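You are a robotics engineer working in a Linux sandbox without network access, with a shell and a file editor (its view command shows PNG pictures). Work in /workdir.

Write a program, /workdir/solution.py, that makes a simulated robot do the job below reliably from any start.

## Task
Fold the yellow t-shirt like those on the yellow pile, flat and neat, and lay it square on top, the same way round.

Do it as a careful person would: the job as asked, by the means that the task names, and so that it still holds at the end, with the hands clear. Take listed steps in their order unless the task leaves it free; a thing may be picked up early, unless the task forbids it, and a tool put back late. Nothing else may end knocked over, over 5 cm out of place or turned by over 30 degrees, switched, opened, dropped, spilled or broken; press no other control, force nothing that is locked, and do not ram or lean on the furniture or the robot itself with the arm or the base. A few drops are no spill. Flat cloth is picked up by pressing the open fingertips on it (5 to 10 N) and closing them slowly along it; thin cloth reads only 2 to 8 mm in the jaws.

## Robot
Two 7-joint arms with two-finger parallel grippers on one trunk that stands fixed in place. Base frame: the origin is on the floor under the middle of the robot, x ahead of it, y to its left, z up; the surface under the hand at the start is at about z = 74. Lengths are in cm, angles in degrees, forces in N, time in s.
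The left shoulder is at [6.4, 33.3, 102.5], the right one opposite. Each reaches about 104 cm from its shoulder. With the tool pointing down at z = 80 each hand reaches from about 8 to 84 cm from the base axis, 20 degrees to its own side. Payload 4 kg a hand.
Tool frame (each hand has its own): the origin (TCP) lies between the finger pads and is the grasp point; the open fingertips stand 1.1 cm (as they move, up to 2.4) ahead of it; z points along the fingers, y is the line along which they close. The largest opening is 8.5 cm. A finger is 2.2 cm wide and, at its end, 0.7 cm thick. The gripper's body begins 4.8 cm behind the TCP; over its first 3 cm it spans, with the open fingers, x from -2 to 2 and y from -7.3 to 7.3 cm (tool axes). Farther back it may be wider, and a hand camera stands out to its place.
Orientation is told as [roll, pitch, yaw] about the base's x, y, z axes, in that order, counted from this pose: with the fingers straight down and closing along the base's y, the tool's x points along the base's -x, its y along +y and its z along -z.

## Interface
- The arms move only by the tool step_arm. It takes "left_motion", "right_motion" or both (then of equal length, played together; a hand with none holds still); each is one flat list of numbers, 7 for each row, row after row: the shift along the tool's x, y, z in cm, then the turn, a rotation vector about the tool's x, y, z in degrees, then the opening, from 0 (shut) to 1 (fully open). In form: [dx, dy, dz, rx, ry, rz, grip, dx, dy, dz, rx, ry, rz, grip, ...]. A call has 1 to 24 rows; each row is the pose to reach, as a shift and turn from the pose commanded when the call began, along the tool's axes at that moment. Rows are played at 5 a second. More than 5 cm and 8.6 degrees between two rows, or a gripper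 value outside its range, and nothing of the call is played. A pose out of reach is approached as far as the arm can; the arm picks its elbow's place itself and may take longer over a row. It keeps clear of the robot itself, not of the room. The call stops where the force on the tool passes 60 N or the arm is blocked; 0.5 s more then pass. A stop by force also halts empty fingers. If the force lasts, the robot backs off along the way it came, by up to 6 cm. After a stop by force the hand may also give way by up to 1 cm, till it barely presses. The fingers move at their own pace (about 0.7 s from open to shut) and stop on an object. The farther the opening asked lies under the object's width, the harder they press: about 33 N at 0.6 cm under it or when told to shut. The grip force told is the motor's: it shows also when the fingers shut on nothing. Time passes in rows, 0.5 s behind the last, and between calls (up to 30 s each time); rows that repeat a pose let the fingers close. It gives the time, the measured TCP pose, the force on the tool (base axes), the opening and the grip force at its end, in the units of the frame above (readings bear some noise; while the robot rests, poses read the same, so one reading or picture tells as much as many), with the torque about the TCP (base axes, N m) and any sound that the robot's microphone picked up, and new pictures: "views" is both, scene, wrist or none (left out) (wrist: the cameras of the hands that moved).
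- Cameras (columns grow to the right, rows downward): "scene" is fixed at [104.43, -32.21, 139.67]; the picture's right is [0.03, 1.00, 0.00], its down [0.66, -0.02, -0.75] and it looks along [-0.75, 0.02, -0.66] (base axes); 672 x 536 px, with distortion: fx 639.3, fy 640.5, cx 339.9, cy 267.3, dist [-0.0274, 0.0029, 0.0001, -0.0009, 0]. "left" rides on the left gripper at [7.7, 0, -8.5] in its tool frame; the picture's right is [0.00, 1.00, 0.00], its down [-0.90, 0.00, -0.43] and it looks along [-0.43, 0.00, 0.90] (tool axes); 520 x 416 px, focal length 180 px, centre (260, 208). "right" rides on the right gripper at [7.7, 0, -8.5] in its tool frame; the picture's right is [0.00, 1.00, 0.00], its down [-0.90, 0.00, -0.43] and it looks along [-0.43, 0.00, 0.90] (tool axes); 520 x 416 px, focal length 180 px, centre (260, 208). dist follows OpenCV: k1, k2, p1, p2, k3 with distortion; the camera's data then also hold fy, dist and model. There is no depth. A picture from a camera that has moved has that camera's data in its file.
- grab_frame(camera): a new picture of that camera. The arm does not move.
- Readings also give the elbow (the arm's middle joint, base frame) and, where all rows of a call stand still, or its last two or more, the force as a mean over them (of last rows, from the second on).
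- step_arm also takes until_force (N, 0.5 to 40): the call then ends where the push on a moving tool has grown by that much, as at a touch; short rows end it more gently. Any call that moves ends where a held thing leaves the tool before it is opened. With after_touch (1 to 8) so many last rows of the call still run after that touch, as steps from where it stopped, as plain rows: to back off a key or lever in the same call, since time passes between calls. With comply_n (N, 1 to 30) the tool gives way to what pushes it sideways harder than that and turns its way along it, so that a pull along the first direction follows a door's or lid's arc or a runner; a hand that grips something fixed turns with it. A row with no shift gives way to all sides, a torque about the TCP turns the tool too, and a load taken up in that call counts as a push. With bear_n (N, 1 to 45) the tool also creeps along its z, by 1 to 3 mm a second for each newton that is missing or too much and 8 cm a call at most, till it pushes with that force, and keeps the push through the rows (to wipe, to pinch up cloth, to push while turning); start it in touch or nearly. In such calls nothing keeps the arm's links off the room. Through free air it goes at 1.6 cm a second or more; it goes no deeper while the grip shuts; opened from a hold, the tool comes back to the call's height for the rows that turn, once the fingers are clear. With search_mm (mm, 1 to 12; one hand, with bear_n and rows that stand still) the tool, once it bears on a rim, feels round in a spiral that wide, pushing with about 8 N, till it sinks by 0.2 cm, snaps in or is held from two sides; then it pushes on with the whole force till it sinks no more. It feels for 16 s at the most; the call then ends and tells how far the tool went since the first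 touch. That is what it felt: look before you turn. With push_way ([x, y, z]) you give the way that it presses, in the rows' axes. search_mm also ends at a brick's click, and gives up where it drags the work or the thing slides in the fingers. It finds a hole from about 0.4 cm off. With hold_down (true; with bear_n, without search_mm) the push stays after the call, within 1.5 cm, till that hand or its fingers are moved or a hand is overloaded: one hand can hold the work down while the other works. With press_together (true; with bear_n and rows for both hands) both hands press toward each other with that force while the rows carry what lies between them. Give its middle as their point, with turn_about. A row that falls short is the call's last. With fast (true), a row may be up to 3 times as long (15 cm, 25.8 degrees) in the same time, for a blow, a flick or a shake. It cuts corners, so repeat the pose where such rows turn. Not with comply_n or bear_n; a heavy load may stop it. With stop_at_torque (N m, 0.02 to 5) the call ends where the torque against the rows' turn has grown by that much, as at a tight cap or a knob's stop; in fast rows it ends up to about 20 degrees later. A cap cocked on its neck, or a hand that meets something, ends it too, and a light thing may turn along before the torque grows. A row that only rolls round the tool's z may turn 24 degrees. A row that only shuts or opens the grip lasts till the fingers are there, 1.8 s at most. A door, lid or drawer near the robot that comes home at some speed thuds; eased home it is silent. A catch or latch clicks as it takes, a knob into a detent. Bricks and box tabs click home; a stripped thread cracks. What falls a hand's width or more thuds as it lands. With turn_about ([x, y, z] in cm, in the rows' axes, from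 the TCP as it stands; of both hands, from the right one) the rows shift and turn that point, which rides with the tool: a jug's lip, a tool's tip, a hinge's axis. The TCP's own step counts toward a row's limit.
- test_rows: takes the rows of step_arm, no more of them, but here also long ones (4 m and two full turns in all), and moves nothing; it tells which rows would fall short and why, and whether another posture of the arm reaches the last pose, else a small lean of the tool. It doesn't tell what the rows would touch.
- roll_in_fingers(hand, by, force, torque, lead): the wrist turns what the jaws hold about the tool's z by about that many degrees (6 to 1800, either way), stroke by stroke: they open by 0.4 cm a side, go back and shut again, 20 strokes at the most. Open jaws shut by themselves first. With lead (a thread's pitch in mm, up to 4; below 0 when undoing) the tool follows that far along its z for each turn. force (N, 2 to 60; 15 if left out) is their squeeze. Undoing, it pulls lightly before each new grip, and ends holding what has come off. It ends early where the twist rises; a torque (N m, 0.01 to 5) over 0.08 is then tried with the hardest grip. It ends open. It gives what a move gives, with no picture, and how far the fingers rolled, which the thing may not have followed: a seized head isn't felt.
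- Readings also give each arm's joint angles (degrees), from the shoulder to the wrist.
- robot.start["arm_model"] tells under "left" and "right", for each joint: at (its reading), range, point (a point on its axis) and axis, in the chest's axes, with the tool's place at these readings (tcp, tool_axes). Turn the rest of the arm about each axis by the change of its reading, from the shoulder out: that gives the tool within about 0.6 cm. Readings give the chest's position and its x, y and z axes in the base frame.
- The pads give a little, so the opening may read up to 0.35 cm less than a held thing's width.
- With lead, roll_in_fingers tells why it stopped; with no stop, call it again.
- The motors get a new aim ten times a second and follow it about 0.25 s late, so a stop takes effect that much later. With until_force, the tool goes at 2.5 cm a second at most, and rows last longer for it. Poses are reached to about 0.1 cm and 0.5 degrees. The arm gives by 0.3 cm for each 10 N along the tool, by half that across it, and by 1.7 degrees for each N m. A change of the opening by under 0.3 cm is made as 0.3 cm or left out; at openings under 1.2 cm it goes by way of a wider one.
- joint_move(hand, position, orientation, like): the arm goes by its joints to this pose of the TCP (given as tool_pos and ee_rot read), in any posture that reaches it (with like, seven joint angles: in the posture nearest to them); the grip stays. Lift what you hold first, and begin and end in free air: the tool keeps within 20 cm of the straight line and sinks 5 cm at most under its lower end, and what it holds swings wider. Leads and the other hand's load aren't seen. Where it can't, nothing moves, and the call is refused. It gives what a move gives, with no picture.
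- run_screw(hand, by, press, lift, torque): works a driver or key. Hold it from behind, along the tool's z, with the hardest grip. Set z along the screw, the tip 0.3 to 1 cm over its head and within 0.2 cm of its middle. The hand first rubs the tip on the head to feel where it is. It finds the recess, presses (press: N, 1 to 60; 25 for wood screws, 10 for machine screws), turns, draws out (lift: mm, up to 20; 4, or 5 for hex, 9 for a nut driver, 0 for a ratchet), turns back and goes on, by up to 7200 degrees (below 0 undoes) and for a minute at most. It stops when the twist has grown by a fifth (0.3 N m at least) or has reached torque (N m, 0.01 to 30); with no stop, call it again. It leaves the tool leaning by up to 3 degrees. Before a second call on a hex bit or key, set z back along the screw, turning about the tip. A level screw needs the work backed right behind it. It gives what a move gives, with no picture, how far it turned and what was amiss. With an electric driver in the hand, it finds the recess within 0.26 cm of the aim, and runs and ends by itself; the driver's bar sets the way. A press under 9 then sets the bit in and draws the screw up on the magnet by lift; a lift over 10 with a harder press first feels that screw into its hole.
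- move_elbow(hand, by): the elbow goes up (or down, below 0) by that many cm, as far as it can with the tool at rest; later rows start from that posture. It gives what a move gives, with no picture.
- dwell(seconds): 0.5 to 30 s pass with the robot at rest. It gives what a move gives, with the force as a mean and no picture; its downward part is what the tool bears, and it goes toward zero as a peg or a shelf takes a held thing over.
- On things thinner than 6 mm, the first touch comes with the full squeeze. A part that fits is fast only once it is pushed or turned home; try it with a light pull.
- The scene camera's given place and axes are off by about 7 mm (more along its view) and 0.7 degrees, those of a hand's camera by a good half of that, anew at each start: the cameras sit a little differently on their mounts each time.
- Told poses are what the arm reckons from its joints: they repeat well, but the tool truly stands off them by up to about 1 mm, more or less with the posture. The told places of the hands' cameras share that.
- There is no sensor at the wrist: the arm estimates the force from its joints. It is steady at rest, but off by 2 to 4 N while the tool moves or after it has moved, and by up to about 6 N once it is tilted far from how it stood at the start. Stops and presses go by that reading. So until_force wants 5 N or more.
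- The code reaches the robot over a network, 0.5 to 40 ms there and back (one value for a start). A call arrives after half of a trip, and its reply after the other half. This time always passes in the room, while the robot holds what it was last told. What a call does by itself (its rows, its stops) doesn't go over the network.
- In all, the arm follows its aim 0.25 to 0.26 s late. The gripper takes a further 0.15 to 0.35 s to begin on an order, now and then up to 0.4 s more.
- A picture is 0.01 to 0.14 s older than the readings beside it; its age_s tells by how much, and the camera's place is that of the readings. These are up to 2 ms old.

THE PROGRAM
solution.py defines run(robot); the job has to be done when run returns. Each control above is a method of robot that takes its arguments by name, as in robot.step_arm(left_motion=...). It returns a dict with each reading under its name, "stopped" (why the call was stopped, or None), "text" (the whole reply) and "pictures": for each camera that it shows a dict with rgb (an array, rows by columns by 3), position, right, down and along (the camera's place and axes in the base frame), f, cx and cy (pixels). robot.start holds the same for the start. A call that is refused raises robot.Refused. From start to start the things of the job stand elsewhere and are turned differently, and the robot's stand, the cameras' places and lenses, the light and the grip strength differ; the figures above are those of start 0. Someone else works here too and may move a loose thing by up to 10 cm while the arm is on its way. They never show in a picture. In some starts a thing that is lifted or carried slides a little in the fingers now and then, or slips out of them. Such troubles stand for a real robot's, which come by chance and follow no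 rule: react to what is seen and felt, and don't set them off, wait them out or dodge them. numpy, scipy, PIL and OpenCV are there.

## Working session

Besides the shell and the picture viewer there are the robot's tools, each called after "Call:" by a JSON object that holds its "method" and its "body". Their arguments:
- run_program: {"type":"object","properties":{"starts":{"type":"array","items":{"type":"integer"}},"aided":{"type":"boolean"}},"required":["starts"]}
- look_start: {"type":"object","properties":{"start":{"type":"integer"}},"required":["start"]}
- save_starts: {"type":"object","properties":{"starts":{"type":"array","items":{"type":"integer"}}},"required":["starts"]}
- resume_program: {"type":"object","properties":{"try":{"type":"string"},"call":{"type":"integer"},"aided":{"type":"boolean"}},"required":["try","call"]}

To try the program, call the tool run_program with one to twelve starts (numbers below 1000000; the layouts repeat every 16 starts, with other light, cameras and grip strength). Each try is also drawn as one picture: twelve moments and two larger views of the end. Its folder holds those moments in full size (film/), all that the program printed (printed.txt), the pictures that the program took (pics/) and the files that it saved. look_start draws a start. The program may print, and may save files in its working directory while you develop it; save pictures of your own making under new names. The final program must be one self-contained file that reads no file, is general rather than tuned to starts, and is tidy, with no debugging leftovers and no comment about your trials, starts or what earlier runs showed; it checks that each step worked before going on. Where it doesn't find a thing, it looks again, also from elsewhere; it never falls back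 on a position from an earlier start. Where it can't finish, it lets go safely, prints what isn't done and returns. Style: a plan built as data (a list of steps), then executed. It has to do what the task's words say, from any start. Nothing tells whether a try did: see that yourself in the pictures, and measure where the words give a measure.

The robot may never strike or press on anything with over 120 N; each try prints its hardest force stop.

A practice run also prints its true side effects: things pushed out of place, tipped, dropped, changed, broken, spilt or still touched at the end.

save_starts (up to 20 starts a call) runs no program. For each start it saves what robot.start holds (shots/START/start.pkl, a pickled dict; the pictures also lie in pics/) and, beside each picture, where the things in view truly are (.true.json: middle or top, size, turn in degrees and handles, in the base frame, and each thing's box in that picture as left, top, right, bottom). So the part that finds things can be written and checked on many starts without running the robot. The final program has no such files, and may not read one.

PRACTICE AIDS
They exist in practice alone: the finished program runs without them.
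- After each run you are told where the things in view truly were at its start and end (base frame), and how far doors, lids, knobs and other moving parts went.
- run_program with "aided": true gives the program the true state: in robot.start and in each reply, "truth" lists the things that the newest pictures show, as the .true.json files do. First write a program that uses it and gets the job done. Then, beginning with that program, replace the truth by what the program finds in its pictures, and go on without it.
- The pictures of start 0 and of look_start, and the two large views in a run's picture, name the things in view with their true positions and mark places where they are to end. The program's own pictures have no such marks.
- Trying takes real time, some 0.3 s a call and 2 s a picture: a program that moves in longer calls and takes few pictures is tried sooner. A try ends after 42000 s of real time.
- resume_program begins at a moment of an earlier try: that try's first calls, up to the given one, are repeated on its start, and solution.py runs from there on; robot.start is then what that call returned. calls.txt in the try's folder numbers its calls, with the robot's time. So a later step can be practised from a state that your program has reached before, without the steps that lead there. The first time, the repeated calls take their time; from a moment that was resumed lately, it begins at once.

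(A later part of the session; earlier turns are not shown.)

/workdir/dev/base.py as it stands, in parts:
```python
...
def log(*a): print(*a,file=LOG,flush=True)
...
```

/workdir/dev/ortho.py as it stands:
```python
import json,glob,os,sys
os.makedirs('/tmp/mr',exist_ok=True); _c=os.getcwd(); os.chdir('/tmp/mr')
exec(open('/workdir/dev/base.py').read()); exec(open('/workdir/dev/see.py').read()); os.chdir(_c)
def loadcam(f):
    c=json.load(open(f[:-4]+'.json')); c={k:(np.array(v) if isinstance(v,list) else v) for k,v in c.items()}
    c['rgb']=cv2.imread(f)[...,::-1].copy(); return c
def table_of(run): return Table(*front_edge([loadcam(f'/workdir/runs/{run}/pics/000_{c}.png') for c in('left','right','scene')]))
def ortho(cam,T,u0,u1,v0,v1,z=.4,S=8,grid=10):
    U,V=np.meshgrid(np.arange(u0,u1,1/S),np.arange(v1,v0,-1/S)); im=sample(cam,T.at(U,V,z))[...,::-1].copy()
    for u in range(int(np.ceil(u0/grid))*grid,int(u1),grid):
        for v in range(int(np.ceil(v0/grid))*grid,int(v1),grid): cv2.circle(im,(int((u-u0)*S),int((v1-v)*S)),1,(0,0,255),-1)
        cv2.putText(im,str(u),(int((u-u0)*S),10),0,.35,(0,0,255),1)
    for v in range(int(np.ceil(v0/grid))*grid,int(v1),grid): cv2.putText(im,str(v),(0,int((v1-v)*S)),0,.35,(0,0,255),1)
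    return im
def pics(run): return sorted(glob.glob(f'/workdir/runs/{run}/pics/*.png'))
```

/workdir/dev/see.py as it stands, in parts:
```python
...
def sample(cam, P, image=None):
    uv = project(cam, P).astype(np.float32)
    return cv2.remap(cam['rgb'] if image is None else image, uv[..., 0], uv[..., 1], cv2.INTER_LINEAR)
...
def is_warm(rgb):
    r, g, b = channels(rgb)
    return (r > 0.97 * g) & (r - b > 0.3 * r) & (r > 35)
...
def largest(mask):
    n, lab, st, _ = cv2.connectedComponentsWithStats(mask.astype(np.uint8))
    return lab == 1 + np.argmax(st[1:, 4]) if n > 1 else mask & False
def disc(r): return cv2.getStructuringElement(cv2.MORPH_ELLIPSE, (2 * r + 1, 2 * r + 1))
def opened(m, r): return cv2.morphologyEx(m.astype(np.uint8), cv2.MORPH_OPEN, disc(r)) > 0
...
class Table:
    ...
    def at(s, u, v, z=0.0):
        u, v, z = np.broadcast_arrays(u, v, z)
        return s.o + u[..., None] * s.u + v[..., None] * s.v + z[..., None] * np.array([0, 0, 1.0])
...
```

```bash
cd /workdir; cat dev/e2.py; cat dev/mock.py dev/world.py dev/mockrun.py
```

```text
def run(robot):
    J=Job(robot); J.setup(); T=J.T
    k=int(abs(robot.start['right_tool_pos'][0]*100+robot.start['left_tool_pos'][2]*100)+.5)
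    KEY={(66.6,-37.1):0,(66.6,-35.8):1,(59.9,-32.5):2,(63.3,-42.4):3,(65.3,-46.4):4,(60.1,-48.2):5,(64.0,-38.3):6,(65.9,-41.1):7,(64.9,20.4):8,(66.3,-44.6):9,(63.4,-6.5):10,(63.8,-27.7):11,(64.1,-39.9):12,(64.3,-40.3):13,(58.0,-49.2):14,(75.0,-18.7):15}
    k=KEY[tuple(J.truth['centre'][:2])]
    w=[3.5,5.0][k%2]; rows=[2,5][k//2%2]; style=['v','h','v2'][k%3]; ang=[0,180,90,135,0,225,0,270,180,45,0,315,0,150,20,0][k]
    log('start',k,'w',w,'rows',rows,style,'ang',ang,'uL,uR',J.uL,J.uR)
    c=T.uv(J.truth['centre']); nk=T.uv(J.truth['neck'])-c; a=np.arctan2(nk[1],nk[0])+np.radians(ang); d=np.array([np.cos(a),np.sin(a)])
    pr=down_view('right',T.at(c[0]+8,c[1])); L0=T.at(c[0]-30,0,36); pl=side_view('left',L0,T.at(c[0]+12,20,25))
    wr=J.turn_out('right',pr[0],12); wl=J.turn_out('left',pl[0],40); wr[1]={'right':pr}; wl[1]={'left':pl}
    J.legs([{**x,**y} for x,y in zip(wr,wl)],fast=True,free=True); J.show('survey')
    P=J.cloth(J.snap('right')); J.snap('left')
    g=P[np.argmax(P@d)]; g=g-(g-c)/np.linalg.norm(g-c)*1.8
    J.pinch('right',g,w,rows,2.5); J.show('pinched',['right'])
    H=reach_pose('right',T.at(c[0]+8,18,64),65)
    J.legs([{'right':(J.pos('right')+UP*12,)},{'right':H,'step':8}],fast=True); J.show('lifted',['right'])
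    l=J.drop_of(J.snap('left'),J.pos('right')); log('   drop',l); J.tell()
    J.shake('right',style); J.show('shaken',['right'])
    l=J.drop_of(J.snap('left'),J.pos('right')); log('   drop',l); J.tell(); l=np.clip(l,25,60) if l<63 and l>5 else 55
    # tail to the left hand
    u0=J.uL+14
    a1=reach_pose('right',T.at(u0,13,l+1),60); a2=reach_pose('right',T.at(u0+34,13,max(l-24,8)),30)
    lv=down_view('left',T.at(u0-6,13),36)
    J.legs([{'right':a1,'left':lv},{'right':a2}]); J.show('laid')
    P=J.cloth(J.snap('left')); J.tell()
    g=P[np.argmin(P[:,0])]; near=P[np.linalg.norm(P-g,axis=1)<5].mean(0); g=g+(near-g)/np.linalg.norm(near-g)*1.6
    J.pinch('left',g,w,rows,1.2); J.snap('left')
    J.move(right=(None,None,.6)); J.show('swapped')
    R0_=T.at(c[0]+32,24,38); pr=side_view('right',R0_,T.at(c[0]-8,16,25))
    H=reach_pose('left',T.at(c[0]-8,13,64),65)
    J.legs([{'left':(J.pos('left')+UP*8,),'right':(J.pos('right')+UP*10+T.u*8,)},{'left':H,'right':pr,'step':8}],fast=True); J.show('lifted')
    l=J.drop_of(J.snap('right'),J.pos('left')); log('   drop',l); J.tell()
    J.shake('left',style); J.show('shaken',['left'])
    l=J.drop_of(J.snap('right'),J.pos('left')); log('   drop',l); J.tell(); l=np.clip(l,25,60) if l<63 and l>5 else 55
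    u0=min(J.uR-10,J.uL+48)
    a1=reach_pose('left',T.at(u0,13,l+1),60); a2=reach_pose('left',T.at(u0-34,13,max(l-24,8)),40)
    rv=down_view('right',T.at(u0+6,13),36)
    J.legs([{'left':a1,'right':rv},{'left':a2}]); J.show('laid')
    P=J.cloth(J.snap('right')); J.tell()
    g=P[np.argmax(P[:,0])]; near=P[np.linalg.norm(P-g,axis=1)<5].mean(0); g=g+(near-g)/np.linalg.norm(near-g)*1.6
    J.pinch('right',g,w,rows,1.2); J.snap('right'); J.show('both')
    span=l-5; uL=J.uL+3; du=min(span,J.uR-3-uL); dv=np.sqrt(span**2-du**2)
    def both(v,z,least): return {'left':reach_pose('left',T.at(uL,v,z),least),'right':reach_pose('right',T.at(uL+du,v+dv,z),least)}
    J.legs([both(14,42,50)]); J.show('spread'); J.snap('scene'); J.snap('left'); J.snap('right'); J.tell()
    J.legs([both(14,z,50) for z in (46,34,46,34,42,42)],fast=True,step=14.8); J.snap('scene'); J.tell()
    J.legs([both(21,32,60),both(2,5,30)]); J.move(left=(None,None,.6),right=(None,None,.6)); J.show('down')
    J.legs([{h:(J.pos(h)+UP*10,) for h in SH},{'right':down_view('right',T.at(c[0]+3,22)),'left':down_view('left',T.at(c[0]-25,22),40)}],fast=True,free=True); J.snap('right'); J.snap('left'); J.tell(); J.show('end')
"""Kinematic stand-in for the robot: checks row limits, reach and joint ranges."""
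import numpy as np, pickle, copy
from scipy.spatial.transform import Rotation as Rot
R0=np.diag([-1.,1,-1])
class Refused(Exception): pass
class Kin:
    def __init__(s,m,chest):
        s.q0=np.radians(m['at']); s.P=np.array(m['point'])+chest; s.A=np.array(m['axis'],float); s.A/=np.linalg.norm(s.A,axis=1)[:,None]
        s.t=np.array(m['tcp'])+chest; s.R=Rot.from_matrix(np.array(m['tool_axes']).T).as_matrix(); s.lim=np.radians(m['range'])
    def fk(s,q):
        R=np.eye(3); t=np.zeros(3); P=[];A=[]
        Q=Rot.from_rotvec(s.A*(q-s.q0)[:,None]).as_matrix()
        for i in range(7):
            P.append(R@s.P[i]+t); A.append(R@s.A[i])
            t=t+R@(s.P[i]-Q[i]@s.P[i]); R=R@Q[i]
        return R@s.t+t,R@s.R,np.array(P),np.array(A)
    def ik(s,q,p,R,it=30):
        q=q.copy()
        for k in range(it):
            t,Q,P,A=s.fk(q)
            e=np.r_[(p-t)/30,Rot.from_matrix(R@Q.T).as_rotvec()]
            J=np.vstack([np.cross(A,t-P).T/30,A.T])
            Ji=J.T@np.linalg.inv(J@J.T+2e-3*np.eye(6))
            dq=Ji@e
            if k<2: dq+=(np.eye(7)-Ji@J)@(-0.05*q*np.array([0,0,1,0,1,0,0.3]))
            dq*=min(1,0.3/np.abs(dq).max())
            q=np.clip(q+dq,s.lim[:,0],s.lim[:,1])
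            if k>2 and np.abs(e).max()<5e-4: break
        t,Q,P,A=s.fk(q)
        return q,np.linalg.norm(p-t),np.degrees(Rot.from_matrix(R@Q.T).magnitude())
class Mock:
    Refused=Refused
    def __init__(s,start,world=None):
        import json
        s.start=pickle.load(open(f'/workdir/shots/{start}/start.pkl','rb'))
        seen={}
        for c in ['scene','left','right']:
            for t in json.load(open(f'/workdir/shots/{start}/pics/000_{c}.true.json'))['things']:
                t.pop('box',None); seen[json.dumps(t)]=t
        s.start['truth']=list(seen.values())
        s.K={h:Kin(s.start['arm_model'][h],np.array(s.start['chest position'])) for h in('left','right')}
        s.q={h:s.K[h].q0.copy() for h in s.K}; s.w={h:8.5 for h in s.K}; s.t=0; s.short=0; s.world=world; s.calls=0; s.mingap=99; s.film=[]
    def pose(s,h): return s.K[h].fk(s.q[h])[:2]
    def reply(s,stopped=None):
        s.calls+=1
        r={'stopped':stopped,'text':'','clock':round(s.t,1),'pictures':{},'truth':s.world.truth() if s.world else s.start['truth']}
        for h in s.K:
            p,R,P,A=s.K[h].fk(s.q[h])
            r[h+'_tool_pos']=[float(v) for v in p.round(2)]; r[h+'_ee_rot']=[float(v) for v in Rot.from_matrix(R@R0).as_euler('xyz',degrees=True).round(1)]
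            r[h+'_force']=r[h+'_mean force']=[0,0,round(s.push(h),1)]; r[h+'_width']=s.world.width(h,s.w[h]) if s.world else max(s.w[h],0.4); r[h+'_joint angles']=[float(v) for v in np.degrees(s.q[h]).round(1)]; r[h+'_elbow']=list(P[3]); r[h+'_grasp_force']=0
        return r
    def push(s,h):
        p,R=s.pose(h); sn=0.637-(8.5-s.w[h])/2/5.715; t=p+R[:,2]*(1.1+5.715*(np.sqrt(1-sn*sn)-0.771)); z=t[2]-1.1*abs(R[2,0])-(s.w[h]/2+.7)*abs(R[2,1])
        g=s.world.ground(np.array([[t[0],t[1],99.]]))[0]+.3 if s.world else 74.4
        box=p-8*R[:,2]-6.2*R[:,0]; cam=p-8.5*R[:,2]+9*R[:,0]
        if g>70 and min(box[2],cam[2])<74.7: print('  MOCK: gripper body at the table',h)
        F=max(0,(g-z)*20)
        if F>30: print(f'  MOCK: {h} presses {F:.0f} N')
        return F
    def gap(s):
        pts={}
        for h in s.K:
            p,R,P,A=s.K[h].fk(s.q[h]); c=[P[1],P[3],P[5],p-5*R[:,2]]
            pts[h]=np.vstack([np.linspace(c[i],c[i+1],10) for i in range(3)])
        return np.linalg.norm(pts['left'][:,None]-pts['right'][None],axis=2).min()
    def step_arm(s,left_motion=None,right_motion=None,fast=False,until_force=None,views=None,**kw):
        M={h:np.array(m,float).reshape(-1,7) for h,m in(('left',left_motion),('right',right_motion)) if m is not None}
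        n={len(m) for m in M.values()}; assert len(n)==1; n=n.pop(); assert 1<=n<=24
        k=3 if fast else 1; P0={h:s.pose(h) for h in M}
        for h,m in M.items():
            assert np.isfinite(m).all()
            d=np.linalg.norm(np.diff(np.vstack([np.zeros(3),m[:,:3]]),axis=0),axis=1)
            Rs=Rot.from_rotvec(np.vstack([np.zeros(3),m[:,3:6]]),degrees=True); a=np.degrees((Rs[:-1].inv()*Rs[1:]).magnitude())
            if d.max()>5*k or a.max()>8.6*k or m[:,6].min()<0 or m[:,6].max()>1: raise Refused(f'row too far {d.max():.1f} {a.max():.1f}')
        stopped=None
        for i in range(n):
            qs={h:s.q[h].copy() for h in M}
            for h,m in M.items():
                p=P0[h][0]+P0[h][1]@m[i,:3]; R=P0[h][1]@Rot.from_rotvec(m[i,3:6],degrees=True).as_matrix()
                s.q[h],ep,er=s.K[h].ik(s.q[h],p,R); s.w[h]=8.5*m[i,6]
                if ep>0.5 or er>2:
                    print(f'  MOCK: {h} row {i+1}/{n} short by {ep:.1f} cm {er:.0f} deg at {p.round()} q={np.degrees(s.q[h]).round()}'); s.short+=1; stopped='short'
                if s.push(h)>(until_force or 1e9)/2: stopped='the force on the tool changed by as much as was asked'
            s.t+=max(0.2,max(np.degrees(np.abs(s.q[h]-qs[h]).max()) for h in M)/50)
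            g=s.gap(); s.mingap=min(s.mingap,g)
            if g<11: print(f'  MOCK: arms {g:.1f} apart')
            if s.world: s.world.step(s)
            if stopped: break
        s.t+=0.5
        if s.world: s.world.step(s); s.world.step(s); s.film.append(s.world.top())
        return s.reply(stopped)
    def dwell(s,seconds): s.t+=seconds; return s.reply()
    def test_rows(s,**kw): return s.reply()
    def grab_frame(s,camera):
        r=s.reply()
        if camera=='scene': r['pictures']={'scene':s.start['pictures']['scene']}; return r
        p,R=s.pose(camera)
        cam=dict(position=p+R@[7.7,0,-8.5],right=R[:,1],down=R@[-.902,0,-.431],along=R@[-.431,0,.902],f=180.5,cx=260.,cy=208.)
        cam['rgb']=s.world.render(cam) if s.world else np.zeros((416,520,3),np.uint8)
        r['pictures']={camera:cam}; return r
"""Crude single-layer cloth for the mock (no self-collision): checks logic and directions only."""
import numpy as np, cv2, json
from scipy.spatial import Delaunay
HALF=[(0,0),(15.7,0),(15.7,29.5),(22,27.4),(26,35.6),(14.2,41.9),(5.3,44.8),(3,43.3),(0,42.8)]
POLY=np.array(HALF+[(-x,y) for x,y in HALF[-2:0:-1]])
class World:
    def __init__(s,m,T,seed=0,flat=None):
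        s.T=T; s.rng=np.random.default_rng(seed); tr=m.start['truth']
        s.piles=[t for t in tr if t['name'].startswith('folded')]; s.pile=max(s.piles,key=lambda t:t['centre'][2])
        sh=[t for t in tr if t['name']=='yellow t-shirt'][0]; c=np.array(sh['centre']); s.uL=T.uv(c)[0]-39
        B=np.vstack([np.linspace(a,b,max(1,round(np.linalg.norm(b-a)/2.4)),endpoint=False) for a,b in zip(POLY,np.roll(POLY,-1,0))])
        G=np.array([(x+1.2*(j%2),y) for j,y in enumerate(np.arange(0,46,2.1)) for x in np.arange(-27.6,27,2.4)])
        P32=POLY.astype(np.float32); G=G[[cv2.pointPolygonTest(P32,tuple(map(float,g)),True)>1.2 for g in G]]
        s.X=X=np.vstack([B,G]); F=Delaunay(X).simplices
        s.F=F=F[[cv2.pointPolygonTest(P32,tuple(map(float,X[f].mean(0))),True)>0.2 for f in F]]
        E=np.unique(np.sort(np.vstack([F[:,[0,1]],F[:,[1,2]],F[:,[0,2]]]),1),axis=0)
        cols=[]; 
        for e in E[s.rng.permutation(len(E))]:
            for used,l in cols:
                if e[0] not in used and e[1] not in used: used|=set(e); l.append(e); break
            else: cols.append((set(e),[e]))
        s.cols=[(np.array(l)[:,0],np.array(l)[:,1],np.linalg.norm(X[np.array(l)[:,0]]-X[np.array(l)[:,1]],axis=1)) for _,l in cols]
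        D=np.linalg.norm(X[:,None]-X[None],axis=2); s.D=D
        s.bi,s.bj=np.where(np.triu((D>3.6)&(D<5.2))); s.bl=D[s.bi,s.bj]
        nk=(np.array(sh['neck'])-c)[:2]; nk/=np.linalg.norm(nk); R=np.array([[nk[1],-nk[0]],nk])
        Y=X-[0,22]; r=np.linalg.norm(Y,axis=1)[:,None]; k=.36+.2*np.exp(-np.linalg.norm(X-[5.3,44.8],axis=1)[:,None]/5)
        s.P=np.c_[c[:2]+(Y*k)@R,76+2*np.sin(X[:,0]*.8)*np.cos(X[:,1]*.7)]
        s.V=s.P*0; s.held={}; s.layer=np.zeros(len(X)); s.k=0; s.last={}; s.frozen=True
        if flat is not None: s.P=flat(X); s.frozen=False
        s.key=[int(np.argmin(np.linalg.norm(X-p,axis=1))) for p in ((-15.7,0),(15.7,0),(26,35.6),(-26,35.6),(0,42.8))]
    def ground(s,P):
        uv=s.T.uv(P); g=np.where(uv[:,1]>1.2,74.1,1.0); g=np.where(P[:,2]<71,1.0,g)
        c=np.array(s.pile['centre']); a=np.radians(s.pile['yaw']); d=P[:,:2]-c[:2]
        on=(np.abs(d@[np.cos(a),np.sin(a)])<10.5)&(np.abs(d@[-np.sin(a),np.cos(a)])<12.5)&(P[:,2]>78)
        return np.where(on,80.3,g)
    def step(s,m):
        tips={}
        for h in('left','right'):
            p,R=m.pose(h); tips[h]=t=p+R[:,2]*2.0
            if m.w[h]<0.6 and h not in s.held:
                d=np.linalg.norm((s.P-t)*[1,1,.4],axis=1); i=np.where(d<min(2.4,d.min()+.9))[0]
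                s.held[h]=(i,(s.P[i]-t)*.5); s.frozen&=len(i)==0
            if m.w[h]>1.5: s.held.pop(h,None)
        if s.frozen or (not s.held and np.abs(s.V).max()<2): s.last=tips; return
        n=14; dt=.02; P=s.P
        for k in range(n):
            s.V=s.V*.9; s.V[:,2]-=981*dt*.5; Q=P+s.V*dt; g=s.ground(P); pen=np.maximum(g-Q[:,2],0)
            d=Q[s.bj]-Q[s.bi]; l=np.linalg.norm(d,axis=1)+1e-9; c=d*(np.minimum(l-s.bl,0)/l*.004)[:,None]
            for a in range(3): Q[:,a]+=np.bincount(s.bi,c[:,a],len(Q))-np.bincount(s.bj,c[:,a],len(Q))
            for it in range(4):
                for h,(i,off) in s.held.items():
                    if len(i):
                        t=s.last.get(h,tips[h])+(tips[h]-s.last.get(h,tips[h]))*(k+1)/n; Q[i]=t+off
                        r=Q-t; l=np.linalg.norm(r,axis=1)+1e-9; L=s.D[i].min(0)+1.2; Q-=r*(np.maximum(l-L,0)/l)[:,None]
                for i,j,L in s.cols:
                    d=Q[j]-Q[i]; l=np.sqrt((d*d).sum(1))+1e-9; c=d*((l-L)/l*.5)[:,None]; Q[i]+=c; Q[j]-=c
            on=Q[:,2]<g; d=(Q-P)[:,:2]; l=np.linalg.norm(d,axis=1)+1e-9
            Q[:,:2]-=d*(on*np.minimum(1,.7*np.maximum(pen,g-Q[:,2])/l))[:,None]; Q[:,2]=np.maximum(Q[:,2],g)
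            s.V=(Q-P)/dt; P=Q
        s.P=P; s.k+=1; s.layer[P[:,2]>g+.8]=s.k; s.last=tips
    def truth(s):
        K=s.P[s.key].round(1).tolist()
        return [{'name':'yellow t-shirt','centre':s.P.mean(0).round(1).tolist(),'own_corners':K[:4],'neck':K[4],'top_z':s.P[:,2].max(),'lies_open':0}]+s.piles
    def width(s,h,w): return 0.36 if h in s.held and len(s.held[h][0]) else w
    def paint(s,im,cam,P,X,F,order):
        d=P-cam['position']; z=d@cam['along']; uv=np.c_[d@cam['right'],d@cam['down']]/np.maximum(z,.1)[:,None]*cam['f']+[cam['cx'],cam['cy']]
        for f in F[order]:
            if z[f].min()<3: continue
            n=np.cross(P[f[1]]-P[f[0]],P[f[2]]-P[f[0]]); e1,e2=X[f[1]]-X[f[0]],X[f[2]]-X[f[0]]
            front=(n@(cam['position']-P[f[0]]))*(e1[0]*e2[1]-e1[1]*e2[0])>0; c=X[f].mean(0); col=(200,160,50)
            if front and (np.hypot(c[0],c[1]-26)<5 or np.hypot(abs(c[0])-3.6,c[1]-30.8)<1.7): col=(130,88,55)
            if front and np.hypot(c[0],c[1]-23.8)<2.1: col=(220,205,175)
            cv2.fillConvexPoly(im,(uv[f]*16).astype(np.int32),col,cv2.LINE_8,4)
    def render(s,cam):
        x,y=np.meshgrid((np.arange(520)-260)/180.5,(np.arange(416)-208)/180.5)
        d=cam['along']+x[...,None]*cam['right']+y[...,None]*cam['down']; t=(74-cam['position'][2])/np.minimum(d[...,2],-1e-3)
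        uv=s.T.uv(cam['position']+t[...,None]*d); im=np.zeros((416,520,3),np.uint8)+np.uint8([80,76,70])
        im[(uv[...,1]>1.2)&(uv[...,1]<78)&(uv[...,0]>s.uL-26)&(uv[...,0]<s.uL+104)]=(120,160,135)
        im[(uv[...,1]>9)&(uv[...,1]<42)&(uv[...,0]>s.uL-24)&(uv[...,0]<s.uL)]=(40,70,160)
        c=np.array(s.pile['centre']); a=np.radians(s.pile['yaw']); ex=np.array([np.cos(a),np.sin(a),0]); ey=np.array([-ex[1],ex[0],0])
        X=s.X.copy(); F=s.F[(np.abs(X[s.F].mean(1)[:,0])<9.9)&(X[s.F].mean(1)[:,1]>21.4)]; X[:,0]=X[:,0].clip(-9.45,9.45); X[:,1]=X[:,1].clip(21.9,None)
        for z in (74.5,76,77.5,79,80.2): s.paint(im,cam,np.array([c[0],c[1],z])+X[:,:1]*ex+(X[:,1:]-33.35)*ey,s.X,F,np.arange(len(F)))
        s.paint(im,cam,s.P+[0,0,.2],s.X,s.F,np.argsort(s.layer[s.F].mean(1)+s.P[s.F,2].mean(1)))
        im[335:]=25; im[240:,:180]=25; im[240:,340:]=25
        return cv2.GaussianBlur(im,(0,0),.6)
    def top(s):
        cam=dict(position=s.T.at(15,25,75),right=s.T.u,down=-s.T.v,along=np.array([0,0,-1.]),f=180.5,cx=260,cy=208)
        return s.render(cam)[130:290,120:400]
import sys,runpy,os,numpy as np,cv2
sys.path.insert(0,'/workdir/dev'); from mock import Mock; from world import World
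exec(open('/workdir/dev/ortho.py').read())
for k in map(int,sys.argv[1:]):
    os.makedirs(f'/tmp/mr/{k}',exist_ok=True); os.chdir(f'/tmp/mr/{k}')
    m=Mock(k%16); m.world=World(m,Table(*front_edge(list(m.start['pictures'].values()))),k); m.start['truth']=m.world.truth()
    try: runpy.run_path('/workdir/solution.py')['run'](m)
    finally:
        print(k,'time',round(m.t),'calls',m.calls,'short',m.short,'gap',round(m.mingap))
        F=[f for i,f in enumerate(m.film) if i==0 or np.abs(f.astype(int)-m.film[i-1]).mean()>.25]
        while len(F)%5: F.append(F[0]*0)
        cv2.imwrite(f'/tmp/mr/{k}/film.png',np.vstack([np.hstack(F[i:i+5]) for i in range(0,len(F),5)])[...,::-1])
```

View /workdir/start0/pics/000_scene.png

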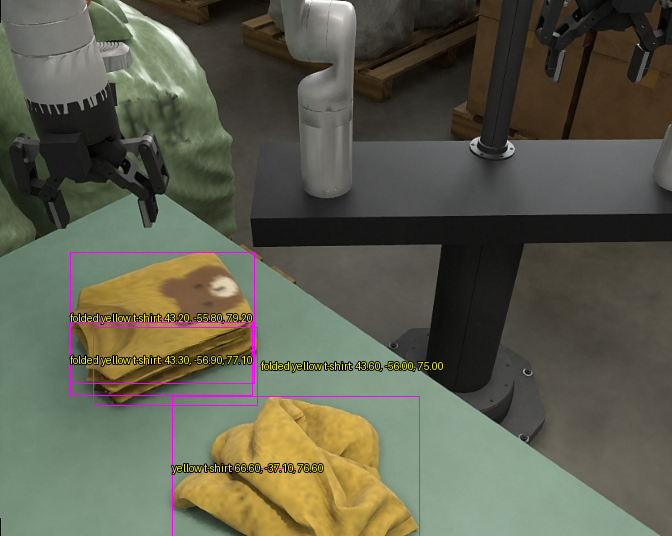

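```bash
cd /workdir; cat dev/ortho.py dev/sheet.py; ls runs/004_start4 runs/004_start4/pics runs/004_start4/film; cat runs/004_start4/log.txt | cut -c1-220; cat shots/4/pics/000_scene.true.json | head -c 2500
```

```text
import json,glob,os,sys
os.makedirs('/tmp/mr',exist_ok=True); _c=os.getcwd(); os.chdir('/tmp/mr')
exec(open('/workdir/dev/base.py').read()); exec(open('/workdir/dev/see.py').read()); os.chdir(_c)
def loadcam(f):
    c=json.load(open(f[:-4]+'.json')); c={k:(np.array(v) if isinstance(v,list) else v) for k,v in c.items()}
    c['rgb']=cv2.imread(f)[...,::-1].copy(); return c
def table_of(run): return Table(*front_edge([loadcam(f'/workdir/runs/{run}/pics/000_{c}.png') for c in('left','right','scene')]))
def ortho(cam,T,u0,u1,v0,v1,z=.4,S=8,grid=10):
    U,V=np.meshgrid(np.arange(u0,u1,1/S),np.arange(v1,v0,-1/S)); im=sample(cam,T.at(U,V,z))[...,::-1].copy()
    for u in range(int(np.ceil(u0/grid))*grid,int(u1),grid):
        for v in range(int(np.ceil(v0/grid))*grid,int(v1),grid): cv2.circle(im,(int((u-u0)*S),int((v1-v)*S)),1,(0,0,255),-1)
        cv2.putText(im,str(u),(int((u-u0)*S),10),0,.35,(0,0,255),1)
    for v in range(int(np.ceil(v0/grid))*grid,int(v1),grid): cv2.putText(im,str(v),(0,int((v1-v)*S)),0,.35,(0,0,255),1)
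    return im
def pics(run): return sorted(glob.glob(f'/workdir/runs/{run}/pics/*.png'))
import sys,glob,cv2,numpy as np,os
def sheet(files,cols,w,out='/workdir/pics/v.png',crop=None):
    T=[]
    for f in files:
        im=cv2.imread(f)
        if crop and 'scene' not in f: im=im[crop[0]:crop[1],crop[2]:crop[3]]
        hh=int(w*((crop[1]-crop[0])/(crop[3]-crop[2]) if crop else .8))
        im=cv2.resize(im,(w,hh),interpolation=cv2.INTER_AREA)
        cv2.putText(im,f.split('start')[1].split('/')[0]+':'+os.path.basename(f)[:5],(2,12),0,.45,(0,0,255),1); T.append(im)
    while len(T)%cols: T.append(T[0]*0)
    cv2.imwrite(out,np.vstack([np.hstack(T[i:i+cols]) for i in range(0,len(T),cols)]))
def pics(run): return sorted(glob.glob(f'/workdir/runs/{run}/pics/*.png'))
runs/004_start4:
calls.txt
film
film.png
log.txt
pics
printed.txt
solution.py

runs/004_start4/film:
00_0s.png
01_6s.png
02_12s.png
03_19s.png
04_24s.png
05_31s.png
06_46s.png
07_51s.png
08_54s.png
09_57s.png
10_62s.png
11_67s.png

runs/004_start4/pics:
000_left.json
000_left.png
000_right.json
000_right.png
000_scene.json
000_scene.png
002_right.json
002_right.png
003_left.json
003_left.png
010_left.json
010_left.png
013_left.json
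013_left.png
016_left.json
016_left.png
020_left.json
020_left.png
024_right.json
024_right.png
027_right.json
027_right.png
030_right.json
030_right.png
035_right.json
035_right.png
037_scene.json
037_scene.png
038_left.json
038_left.png
039_right.json
039_right.png
041_scene.json
041_scene.png
046_right.json
046_right.png
047_left.json
047_left.png
start 4 w 3.5 rows 2 h ang 0 uL,uR -23.29341167438328 41.39628023112534
[1] survey t=3.8 (+3.8s, real 20s) 
    l: [63.61, -13.28, 101.67] [0.4, 84.8, 75.0] F[0.9, 1.9, -1.8] w8.53 q[11, 70, -9, 45, -77, 85, 114] 
    r: [51.27, -49.13, 110.08] [0.0, 11.8, 160.6] F[-0.8, 1.5, 1.0] w8.53 q[-51, 20, -46, 80, 17, 75, -14]
STOP stopped in row 8 (right hand): the force on the tool changed by as much as was asked; the commanded pose now l
   pinch right at [ 2.8 24.6] lean 0 touch dz 0.34 F 3.6 -> 6.8 width 0.36 gf 19.5
[6] pinched t=9.2 (+5.4s, real 264s) 
    r: [74.11, -36.91, 76.7] [0.2, 0.4, 176.8] F[0.9, 0.9, 6.8] w0.36 q[-13, 71, -34, 43, 34, 72, -14]
[7] lifted t=12.1 (+2.9s, real 158s) 
    r: [54.97, -47.35, 137.72] [-0.6, 64.4, 163.4] F[0.0, 4.1, -0.7] w0.36 q[-56, -11, -28, 86, -21, 41, 17]
   drop 50.800000000000004
   truth [[60.7, -51.0, 93.0], [56.5, -45.7, 94.4], [58.5, -42.0, 115.7], [63.9, -44.7, 110.6]] neck [58.5, -47.2, 135.6] open 0.1 top 137.8
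[9] shaken t=18.9 (+6.8s, real 288s) 
    r: [55.02, -47.33, 137.77] [-0.4, 64.6, 163.6] F[-0.3, 4.5, 1.5] w0.36 q[-56, -11, -28, 86, -21, 41, 17]
   drop 50.800000000000004
   truth [[60.6, -51.5, 92.9], [58.0, -45.3, 94.5], [59.6, -42.5, 115.7], [64.9, -46.0, 110.6]] neck [58.6, -47.3, 135.6] open 0.1 top 137.9
[11] laid t=24.5 (+5.6s, real 247s) 
    l: [67.67, -8.38, 99.15] [0.1, 22.0, 145.8] F[-1.9, 0.6, 0.6] w8.53 q[50, 52, 48, 48, -43, 70, 19] 
    r: [50.33, -44.45, 100.73] [0.3, 29.7, 165.8] F[0.7, 2.7, 2.5] w0.36 q[-58, 10, -50, 116, 18, 29, -17]
   truth [[72.5, -27.0, 74.3], [66.5, -27.9, 74.5], [54.1, -36.2, 79.9], [61.8, -36.6, 78.1]] neck [52.6, -43.5, 97.4] open 0.24 top 99.7
STOP stopped in row 6 (left hand): the force on the tool changed by as much as was asked; the commanded pose now li
   pinch left at [-2.6 14.4] lean 32 touch dz 0.30 F 1.5 -> 4.1 width 0.29 gf 19.4
[17] swapped t=31.3 (+6.8s, real 339s) 
    l: [70.21, -25.71, 76.84] [-0.1, 32.0, 137.7] F[-0.7, -0.4, 4.1] w0.29 q[52, 78, 40, 34, -50, 45, 17] 
    r: [50.24, -44.51, 100.68] [0.2, 29.7, 165.9] F[0.5, 2.8, 1.4] w5.04 q[-59, 10, -50, 116, 18, 29, -16]
[18] lifted t=35.9 (+4.6s, real 176s) 
    l: [62.25, -32.38, 137.51] [-1.0, 76.8, 129.4] F[-1.1, 1.2, -0.4] w0.29 q[62, 40, 43, 36, -50, 35, 21] 
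    r: [46.03, -62.57, 103.03] [0.8, 80.1, -122.5] F[-2.5, 2.4, 2.1] w8.53 q[-85, 62, -40, 70, -38, 93, 120]
   drop 50.800000000000004
   truth [[64.6, -35.3, 137.7], [69.2, -36.7, 109.4], [59.0, -29.1, 87.6], [57.7, -30.1, 104.5]] neck [63.8, -39.6, 93.1] open 0.11 top 138.5
[20] shaken t=40.3 (+4.4s, real 145s) 
    l: [62.28, -32.36, 137.64] [-0.4, 76.7, 130.1] F[-0.8, 0.6, -0.9] w0.29 q[62, 40, 42, 36, -48, 35, 20]
   drop 49.6
   truth [[64.7, -35.3, 137.8], [69.1, -37.5, 109.6], [60.8, -30.6, 87.5], [57.9, -30.3, 104.5]] neck [64.7, -36.2, 93.0] open 0.09 top 138.7
[22] laid t=45.9 (+5.6s, real 199s) 
    l: [74.07, -20.15, 99.69] [-0.1, 40.3, 141.7] F[-1.3, 1.5, 1.6] w0.29 q[50, 59, 43, 40, -47, 51, 18] 
    r: [38.45, -45.71, 100.18] [-0.2, 12.2, 158.8] F[-1.0, 1.2, 1.2] w8.53 q[-60, 2, -39, 115, 1, 51, 0]
   truth [[76.4, -22.3, 97.7], [73.2, -22.0, 74.2], [47.9, -43.9, 74.4], [54.9, -28.6, 74.2]] neck [55.1, -46.1, 75.6] open 0.33 top 99.0
STOP stopped in row 5 (right hand): the force on the tool changed by as much as was asked; the commanded pose now l
   pinch right at [24.4 10.2] lean 0 touch dz 0.28 F 2.3 -> 8.6 width 0.47 gf 2.9
[27] both t=51.4 (+5.5s, real 221s) 
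    l: [74.04, -20.11, 99.58] [0.1, 40.3, 142.0] F[-0.1, 1.2, 0.0] w0.29 q[50, 59, 43, 40, -47, 51, 18] 
    r: [48.67, -42.28, 76.66] [-0.1, 0.6, 167.8] F[1.4, 2.6, 8.6] w0.47 q[-30, 44, -26, 108, 32, 35, -29]
[28] spread t=53.9 (+2.5s, real 89s) 
    l: [82.46, -12.93, 115.96] [-0.1, 56.3, 148.9] F[-1.0, 0.9, -0.2] w0.29 q[42, 52, 42, 35, -47, 45, 17] 
    r: [51.45, -44.65, 115.61] [0.4, 49.7, 165.7] F[-2.3, 5.0, 1.0] w0.47 q[-51, -10, -29, 114, -20, 26, 19]
   truth [[85.5, -14.9, 114.9], [71.5, -27.1, 92.9], [53.1, -45.2, 113.6], [58.7, -33.3, 106.3]] neck [58.7, -45.7, 99.0] open 0.24 top 116.4
   truth [[85.5, -14.9, 114.8], [70.5, -26.4, 93.0], [53.0, -45.3, 114.1], [58.7, -33.5, 107.9]] neck [59.4, -45.1, 95.6] open 0.22 top 116.8
[35] down t=63.7 (+9.8s, real 361s) 
    l: [73.89, -4.52, 78.98] [0.1, 29.9, 151.1] F[-1.3, 0.4, 0.6] w5.08 q[44, 63, 34, 66, -53, 34, 33] 
    r: [42.86, -36.28, 78.98] [-0.2, 15.8, 174.6] F[0.6, 0.5, 1.4] w5.08 q[-5, 29, 0, 136, 10, -1, -10]
   truth [[77.8, -5.7, 74.3], [71.4, -25.6, 74.2], [42.5, -38.3, 75.0], [51.7, -26.6, 74.5]] neck [57.4, -43.4, 74.3] open 0.39 top 78.9
[38] end t=66.6 (+2.9s, real 85s) 
    l: [66.91, -15.43, 102.87] [-0.2, 27.9, 141.0] F[-0.7, 1.2, 0.9] w8.53 q[52, 52, 43, 42, -40, 68, 15] 
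    r: [52.29, -44.32, 110.04] [0.2, 12.1, 166.5] F[-1.3, 3.0, 0.9] w8.5 q[-20, 14, -8, 82, 2, 72, -2]
{"time_s": 0.0, "things": [{"name": "yellow t-shirt", "centre": [65.3, -46.4, 76.6], "corners": [[55.3, -45.5, 77.1], [63.2, -59.8, 74.8], [76.3, -43.2, 74.8], [62.1, -35.1, 74.5]], "top_z": 81.3, "own_corners": [[65.8, -48.2, 74.1], [68.7, -42.2, 74.1], [70.5, -38.4, 74.5], [62.8, -56.0, 74.1]], "lies_open": 0.24, "neck": [74.9, -40.0, 74.1], "box": [141, 342, 329, 517]}, {"name": "folded yellow t-shirt", "centre": [45.0, -80.5, 79.2], "size": [18.9, 22.9, 2.1], "yaw": -128.0, "tilt": 0, "foot_top_z": [78.2, 80.2], "box": [-1, 178, 113, 335]}, {"name": "folded yellow t-shirt", "centre": [46.2, -81.0, 77.1], "size": [18.9, 22.9, 2.1], "yaw": -127.0, "tilt": 0, "foot_top_z": [75.8, 78.3], "box": [-1, 244, 114, 345]}, {"name": "folded yellow t-shirt", "centre": [46.0, -80.3, 75.0], "size": [18.9, 22.9, 2.1], "yaw": -130.0, "tilt": 0, "foot_top_z": [73.8, 76.2], "box": [0, 242, 124, 350]}]}
```

```bash
cd /workdir; python3 - <<'E'
import pickle
s=pickle.load(open('shots/4/start.pkl','rb'))
print(s.keys()); print(s['arm_model']['left']['range'], s['arm_model']['right']['range'])
E
sed -n 1,12p runs/004_start4/calls.txt | cut -c1-420; cat runs/004_start4/printed.txt | head -20
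for k in 1 2 3 4 7 8 9 10 11 12 13 14; do echo $k $(grep truth runs/004_start$k/log.txt | tail -1); done
python3 - <<'E'
exec(open('/workdir/dev/ortho.py').read())
ims=[]
for k in (1,2,4,7,8,9,10,12,14):
    run=f'004_start{k}'; T=table_of(run); f=[p for p in pics(run) if 'right' in p][-1]; c=loadcam(f)
    L=[l for l in open(f'/workdir/runs/{run}/log.txt') if 'truth' in l][-1]
    K=eval(L.split('truth')[1].split('neck')[0])+[eval(L.split('neck')[1].split('open')[0])]
    uv=T.uv(np.array(K)); u0=uv[:,0].mean()-36
    im=ortho(c,T,u0,u0+72,-4,44,S=6)
    for i,p in enumerate(uv): cv2.putText(im,'0123N'[i],(int((p[0]-u0)*6)-4,int((44-p[1])*6)+4),0,.5,(255,0,0),2)
    cv2.putText(im,str(k),(30,40),0,.7,(0,0,255),2); ims.append(im[:288,:432])
cv2.imwrite('/workdir/pics/v.png',np.vstack([np.hstack(ims[i:i+3]) for i in (0,3,6)]))
E
```

```text
dict_keys(['stopped', 'text', 'clock', 'left_tool_pos', 'left_ee_rot', 'left_force', 'left_torque', 'left_width', 'left_grasp_force', 'left_joint angles', 'left_elbow', 'right_tool_pos', 'right_ee_rot', 'right_force', 'right_torque', 'right_width', 'right_grasp_force', 'right_joint angles', 'right_elbow', 'chest position', 'chest axes', 'pictures', 'arm_model'])
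[[-175.0, 175.0], [-126.0, 126.0], [-175.0, 175.0], [2.0, 145.0], [-175.0, 175.0], [-117.0, 117.0], [-175.0, 175.0]] [[-175.0, 175.0], [-126.0, 126.0], [-175.0, 175.0], [2.0, 145.0], [-175.0, 175.0], [-117.0, 117.0], [-175.0, 175.0]]
1 3.8 s step_arm
2 3.8 s grab_frame
3 3.9 s grab_frame
4 5.9 s step_arm
5 8.1 s step_arm
6 9.2 s step_arm
7 12.1 s step_arm
8 12.2 s grab_frame
9 18.9 s step_arm
10 19.0 s grab_frame
11 24.5 s step_arm
12 24.5 s grab_frame
1 truth [[68.6, -39.3, 74.3], [83.2, -16.5, 74.2], [76.6, 6.4, 71.4], [44.9, -26.3, 70.4]] neck [62.7, -12.0, 74.2] open 0.65 top 76.1
2 truth [[52.4, -36.8, 74.2], [39.8, -36.8, 74.2], [62.3, -40.4, 75.6], [54.8, -50.6, 74.1]] neck [55.5, -44.2, 74.1] open 0.25 top 79.9
3 truth [[50.4, -54.8, 74.2], [46.6, -56.1, 76.0], [49.4, -53.1, 74.1], [55.9, -44.0, 74.1]] neck [45.0, -46.4, 76.2] open 0.22 top 81.6
4 truth [[77.8, -5.7, 74.3], [71.4, -25.6, 74.2], [42.5, -38.3, 75.0], [51.7, -26.6, 74.5]] neck [57.4, -43.4, 74.3] open 0.39 top 78.9
7 truth [[52.3, -35.4, 74.2], [54.4, -23.2, 74.1], [78.6, -2.0, 74.3], [50.2, -34.5, 74.1]] neck [65.5, -18.4, 74.2] open 0.27 top 78.9
8 truth [[56.9, 15.0, 74.7], [64.6, 28.9, 74.2], [52.3, 57.8, 75.0], [53.9, 13.9, 76.1]] neck [55.5, 36.2, 74.2] open 0.38 top 79.0
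9 truth [[75.7, -1.3, 72.5], [72.6, -24.3, 74.2], [41.2, -35.7, 73.7], [77.6, -33.3, 74.7]] neck [53.0, -39.2, 74.8] open 0.48 top 79.2
10 truth [[56.8, 8.2, 74.2], [61.0, 2.5, 74.2], [60.0, -27.2, 74.1], [58.4, -3.1, 74.1]] neck [55.3, -24.3, 74.2] open 0.32 top 80.8
11 truth [[77.8, 1.4, 3.5], [79.9, 2.6, 0.2], [67.7, -5.4, 2.3], [46.6, -6.4, 1.8]] neck [54.0, -24.0, 1.0] open 0.4 top 5.3
12 truth [[78.3, -2.5, 74.5], [70.0, -21.7, 74.2], [42.6, -34.0, 74.0], [80.0, -27.3, 74.1]] neck [64.0, -44.3, 74.2] open 0.61 top 77.6
13 truth [[49.2, -38.3, 77.1], [42.9, -35.0, 74.2], [54.0, -41.2, 74.1], [55.6, -44.8, 74.1]] neck [49.0, -30.6, 74.5] open 0.17 top 82.6
14 truth [[68.9, -8.4, 73.0], [79.5, -14.5, 78.8], [73.9, -14.5, 74.1], [85.3, -15.9, 74.1]] neck [76.2, -25.8, 74.2] open 0.18 top 82.2
```

View /workdir/pics/v.png

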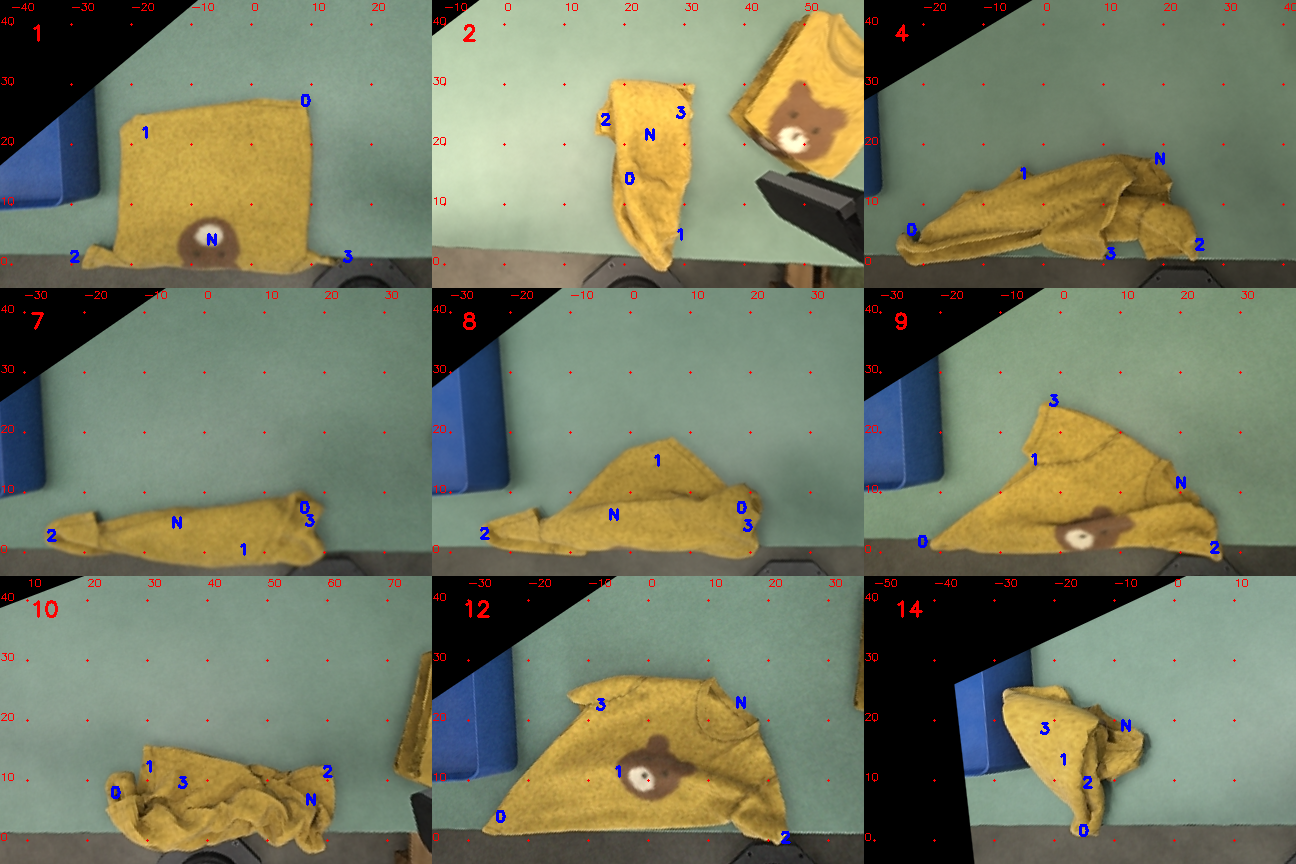

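```bash
cd /workdir; cat > /tmp/t.py <<'E'
exec(open('/workdir/dev/ortho.py').read())
ims=[]
for k in (1,2,3,4,7,8,9,10,11,12,13,14):
    run=f'004_start{k}'; T=table_of(run); c=loadcam(f'/workdir/runs/{run}/pics/002_right.png')
    tr=[t for cam in ('scene','left','right') for t in json.load(open(f'/workdir/shots/{k}/pics/000_{cam}.true.json'))['things'] if t['name']=='yellow t-shirt'][0]
    cc=T.uv(tr['centre']); S=4
    U,V=np.meshgrid(np.arange(cc[0]-20,cc[0]+20,1/S),np.arange(cc[1]+20,cc[1]-20,-1/S))
    M=largest(opened(sample(c,T.at(U,V,.4),is_warm(c['rgb']).astype(np.uint8)*255)>127,1))
    im=ortho(c,T,cc[0]-20,cc[0]+20,cc[1]-20,cc[1]+20,S=8)[:320,:320].copy()
    D=disc(4*S).astype(np.float32); fr=cv2.filter2D(M.astype(np.float32),-1,D/D.sum())
    C=max(cv2.findContours(M.astype(np.uint8),0,1)[0],key=len)[:,0]; f=fr[C[:,1],C[:,0]].copy(); out=[]
    for j in range(3):
        i=np.argmin(f); out.append(round(float(f[i]),2)); cv2.putText(im,str(j),tuple(int(v) for v in C[i]*2),0,.5,(255,0,0),2); f[np.linalg.norm(C-C[i],axis=1)<6*S]=1
    n=T.uv(tr['neck'])-cc; cv2.circle(im,(int(160+n[0]*8),int(160-n[1]*8)),3,(0,0,255),-1)
    print(k,out); ims.append(im)
cv2.imwrite('/workdir/pics/v.png',np.vstack([np.hstack(ims[i:i+4]) for i in (0,4,8)]))
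E
python3 /tmp/t.py
```

```text
1 [0.28, 0.32, 0.37]
2 [0.29, 0.32, 0.36]
3 [0.28, 0.32, 0.37]
4 [0.3, 0.33, 0.38]
7 [0.29, 0.33, 0.35]
8 [0.29, 0.32, 0.35]
9 [0.3, 0.32, 0.36]
10 [0.29, 0.33, 0.35]
11 [0.29, 0.32, 0.37]
12 [0.29, 0.32, 0.36]
13 [0.3, 0.32, 0.37]
14 [0.3, 0.31, 0.37]
```

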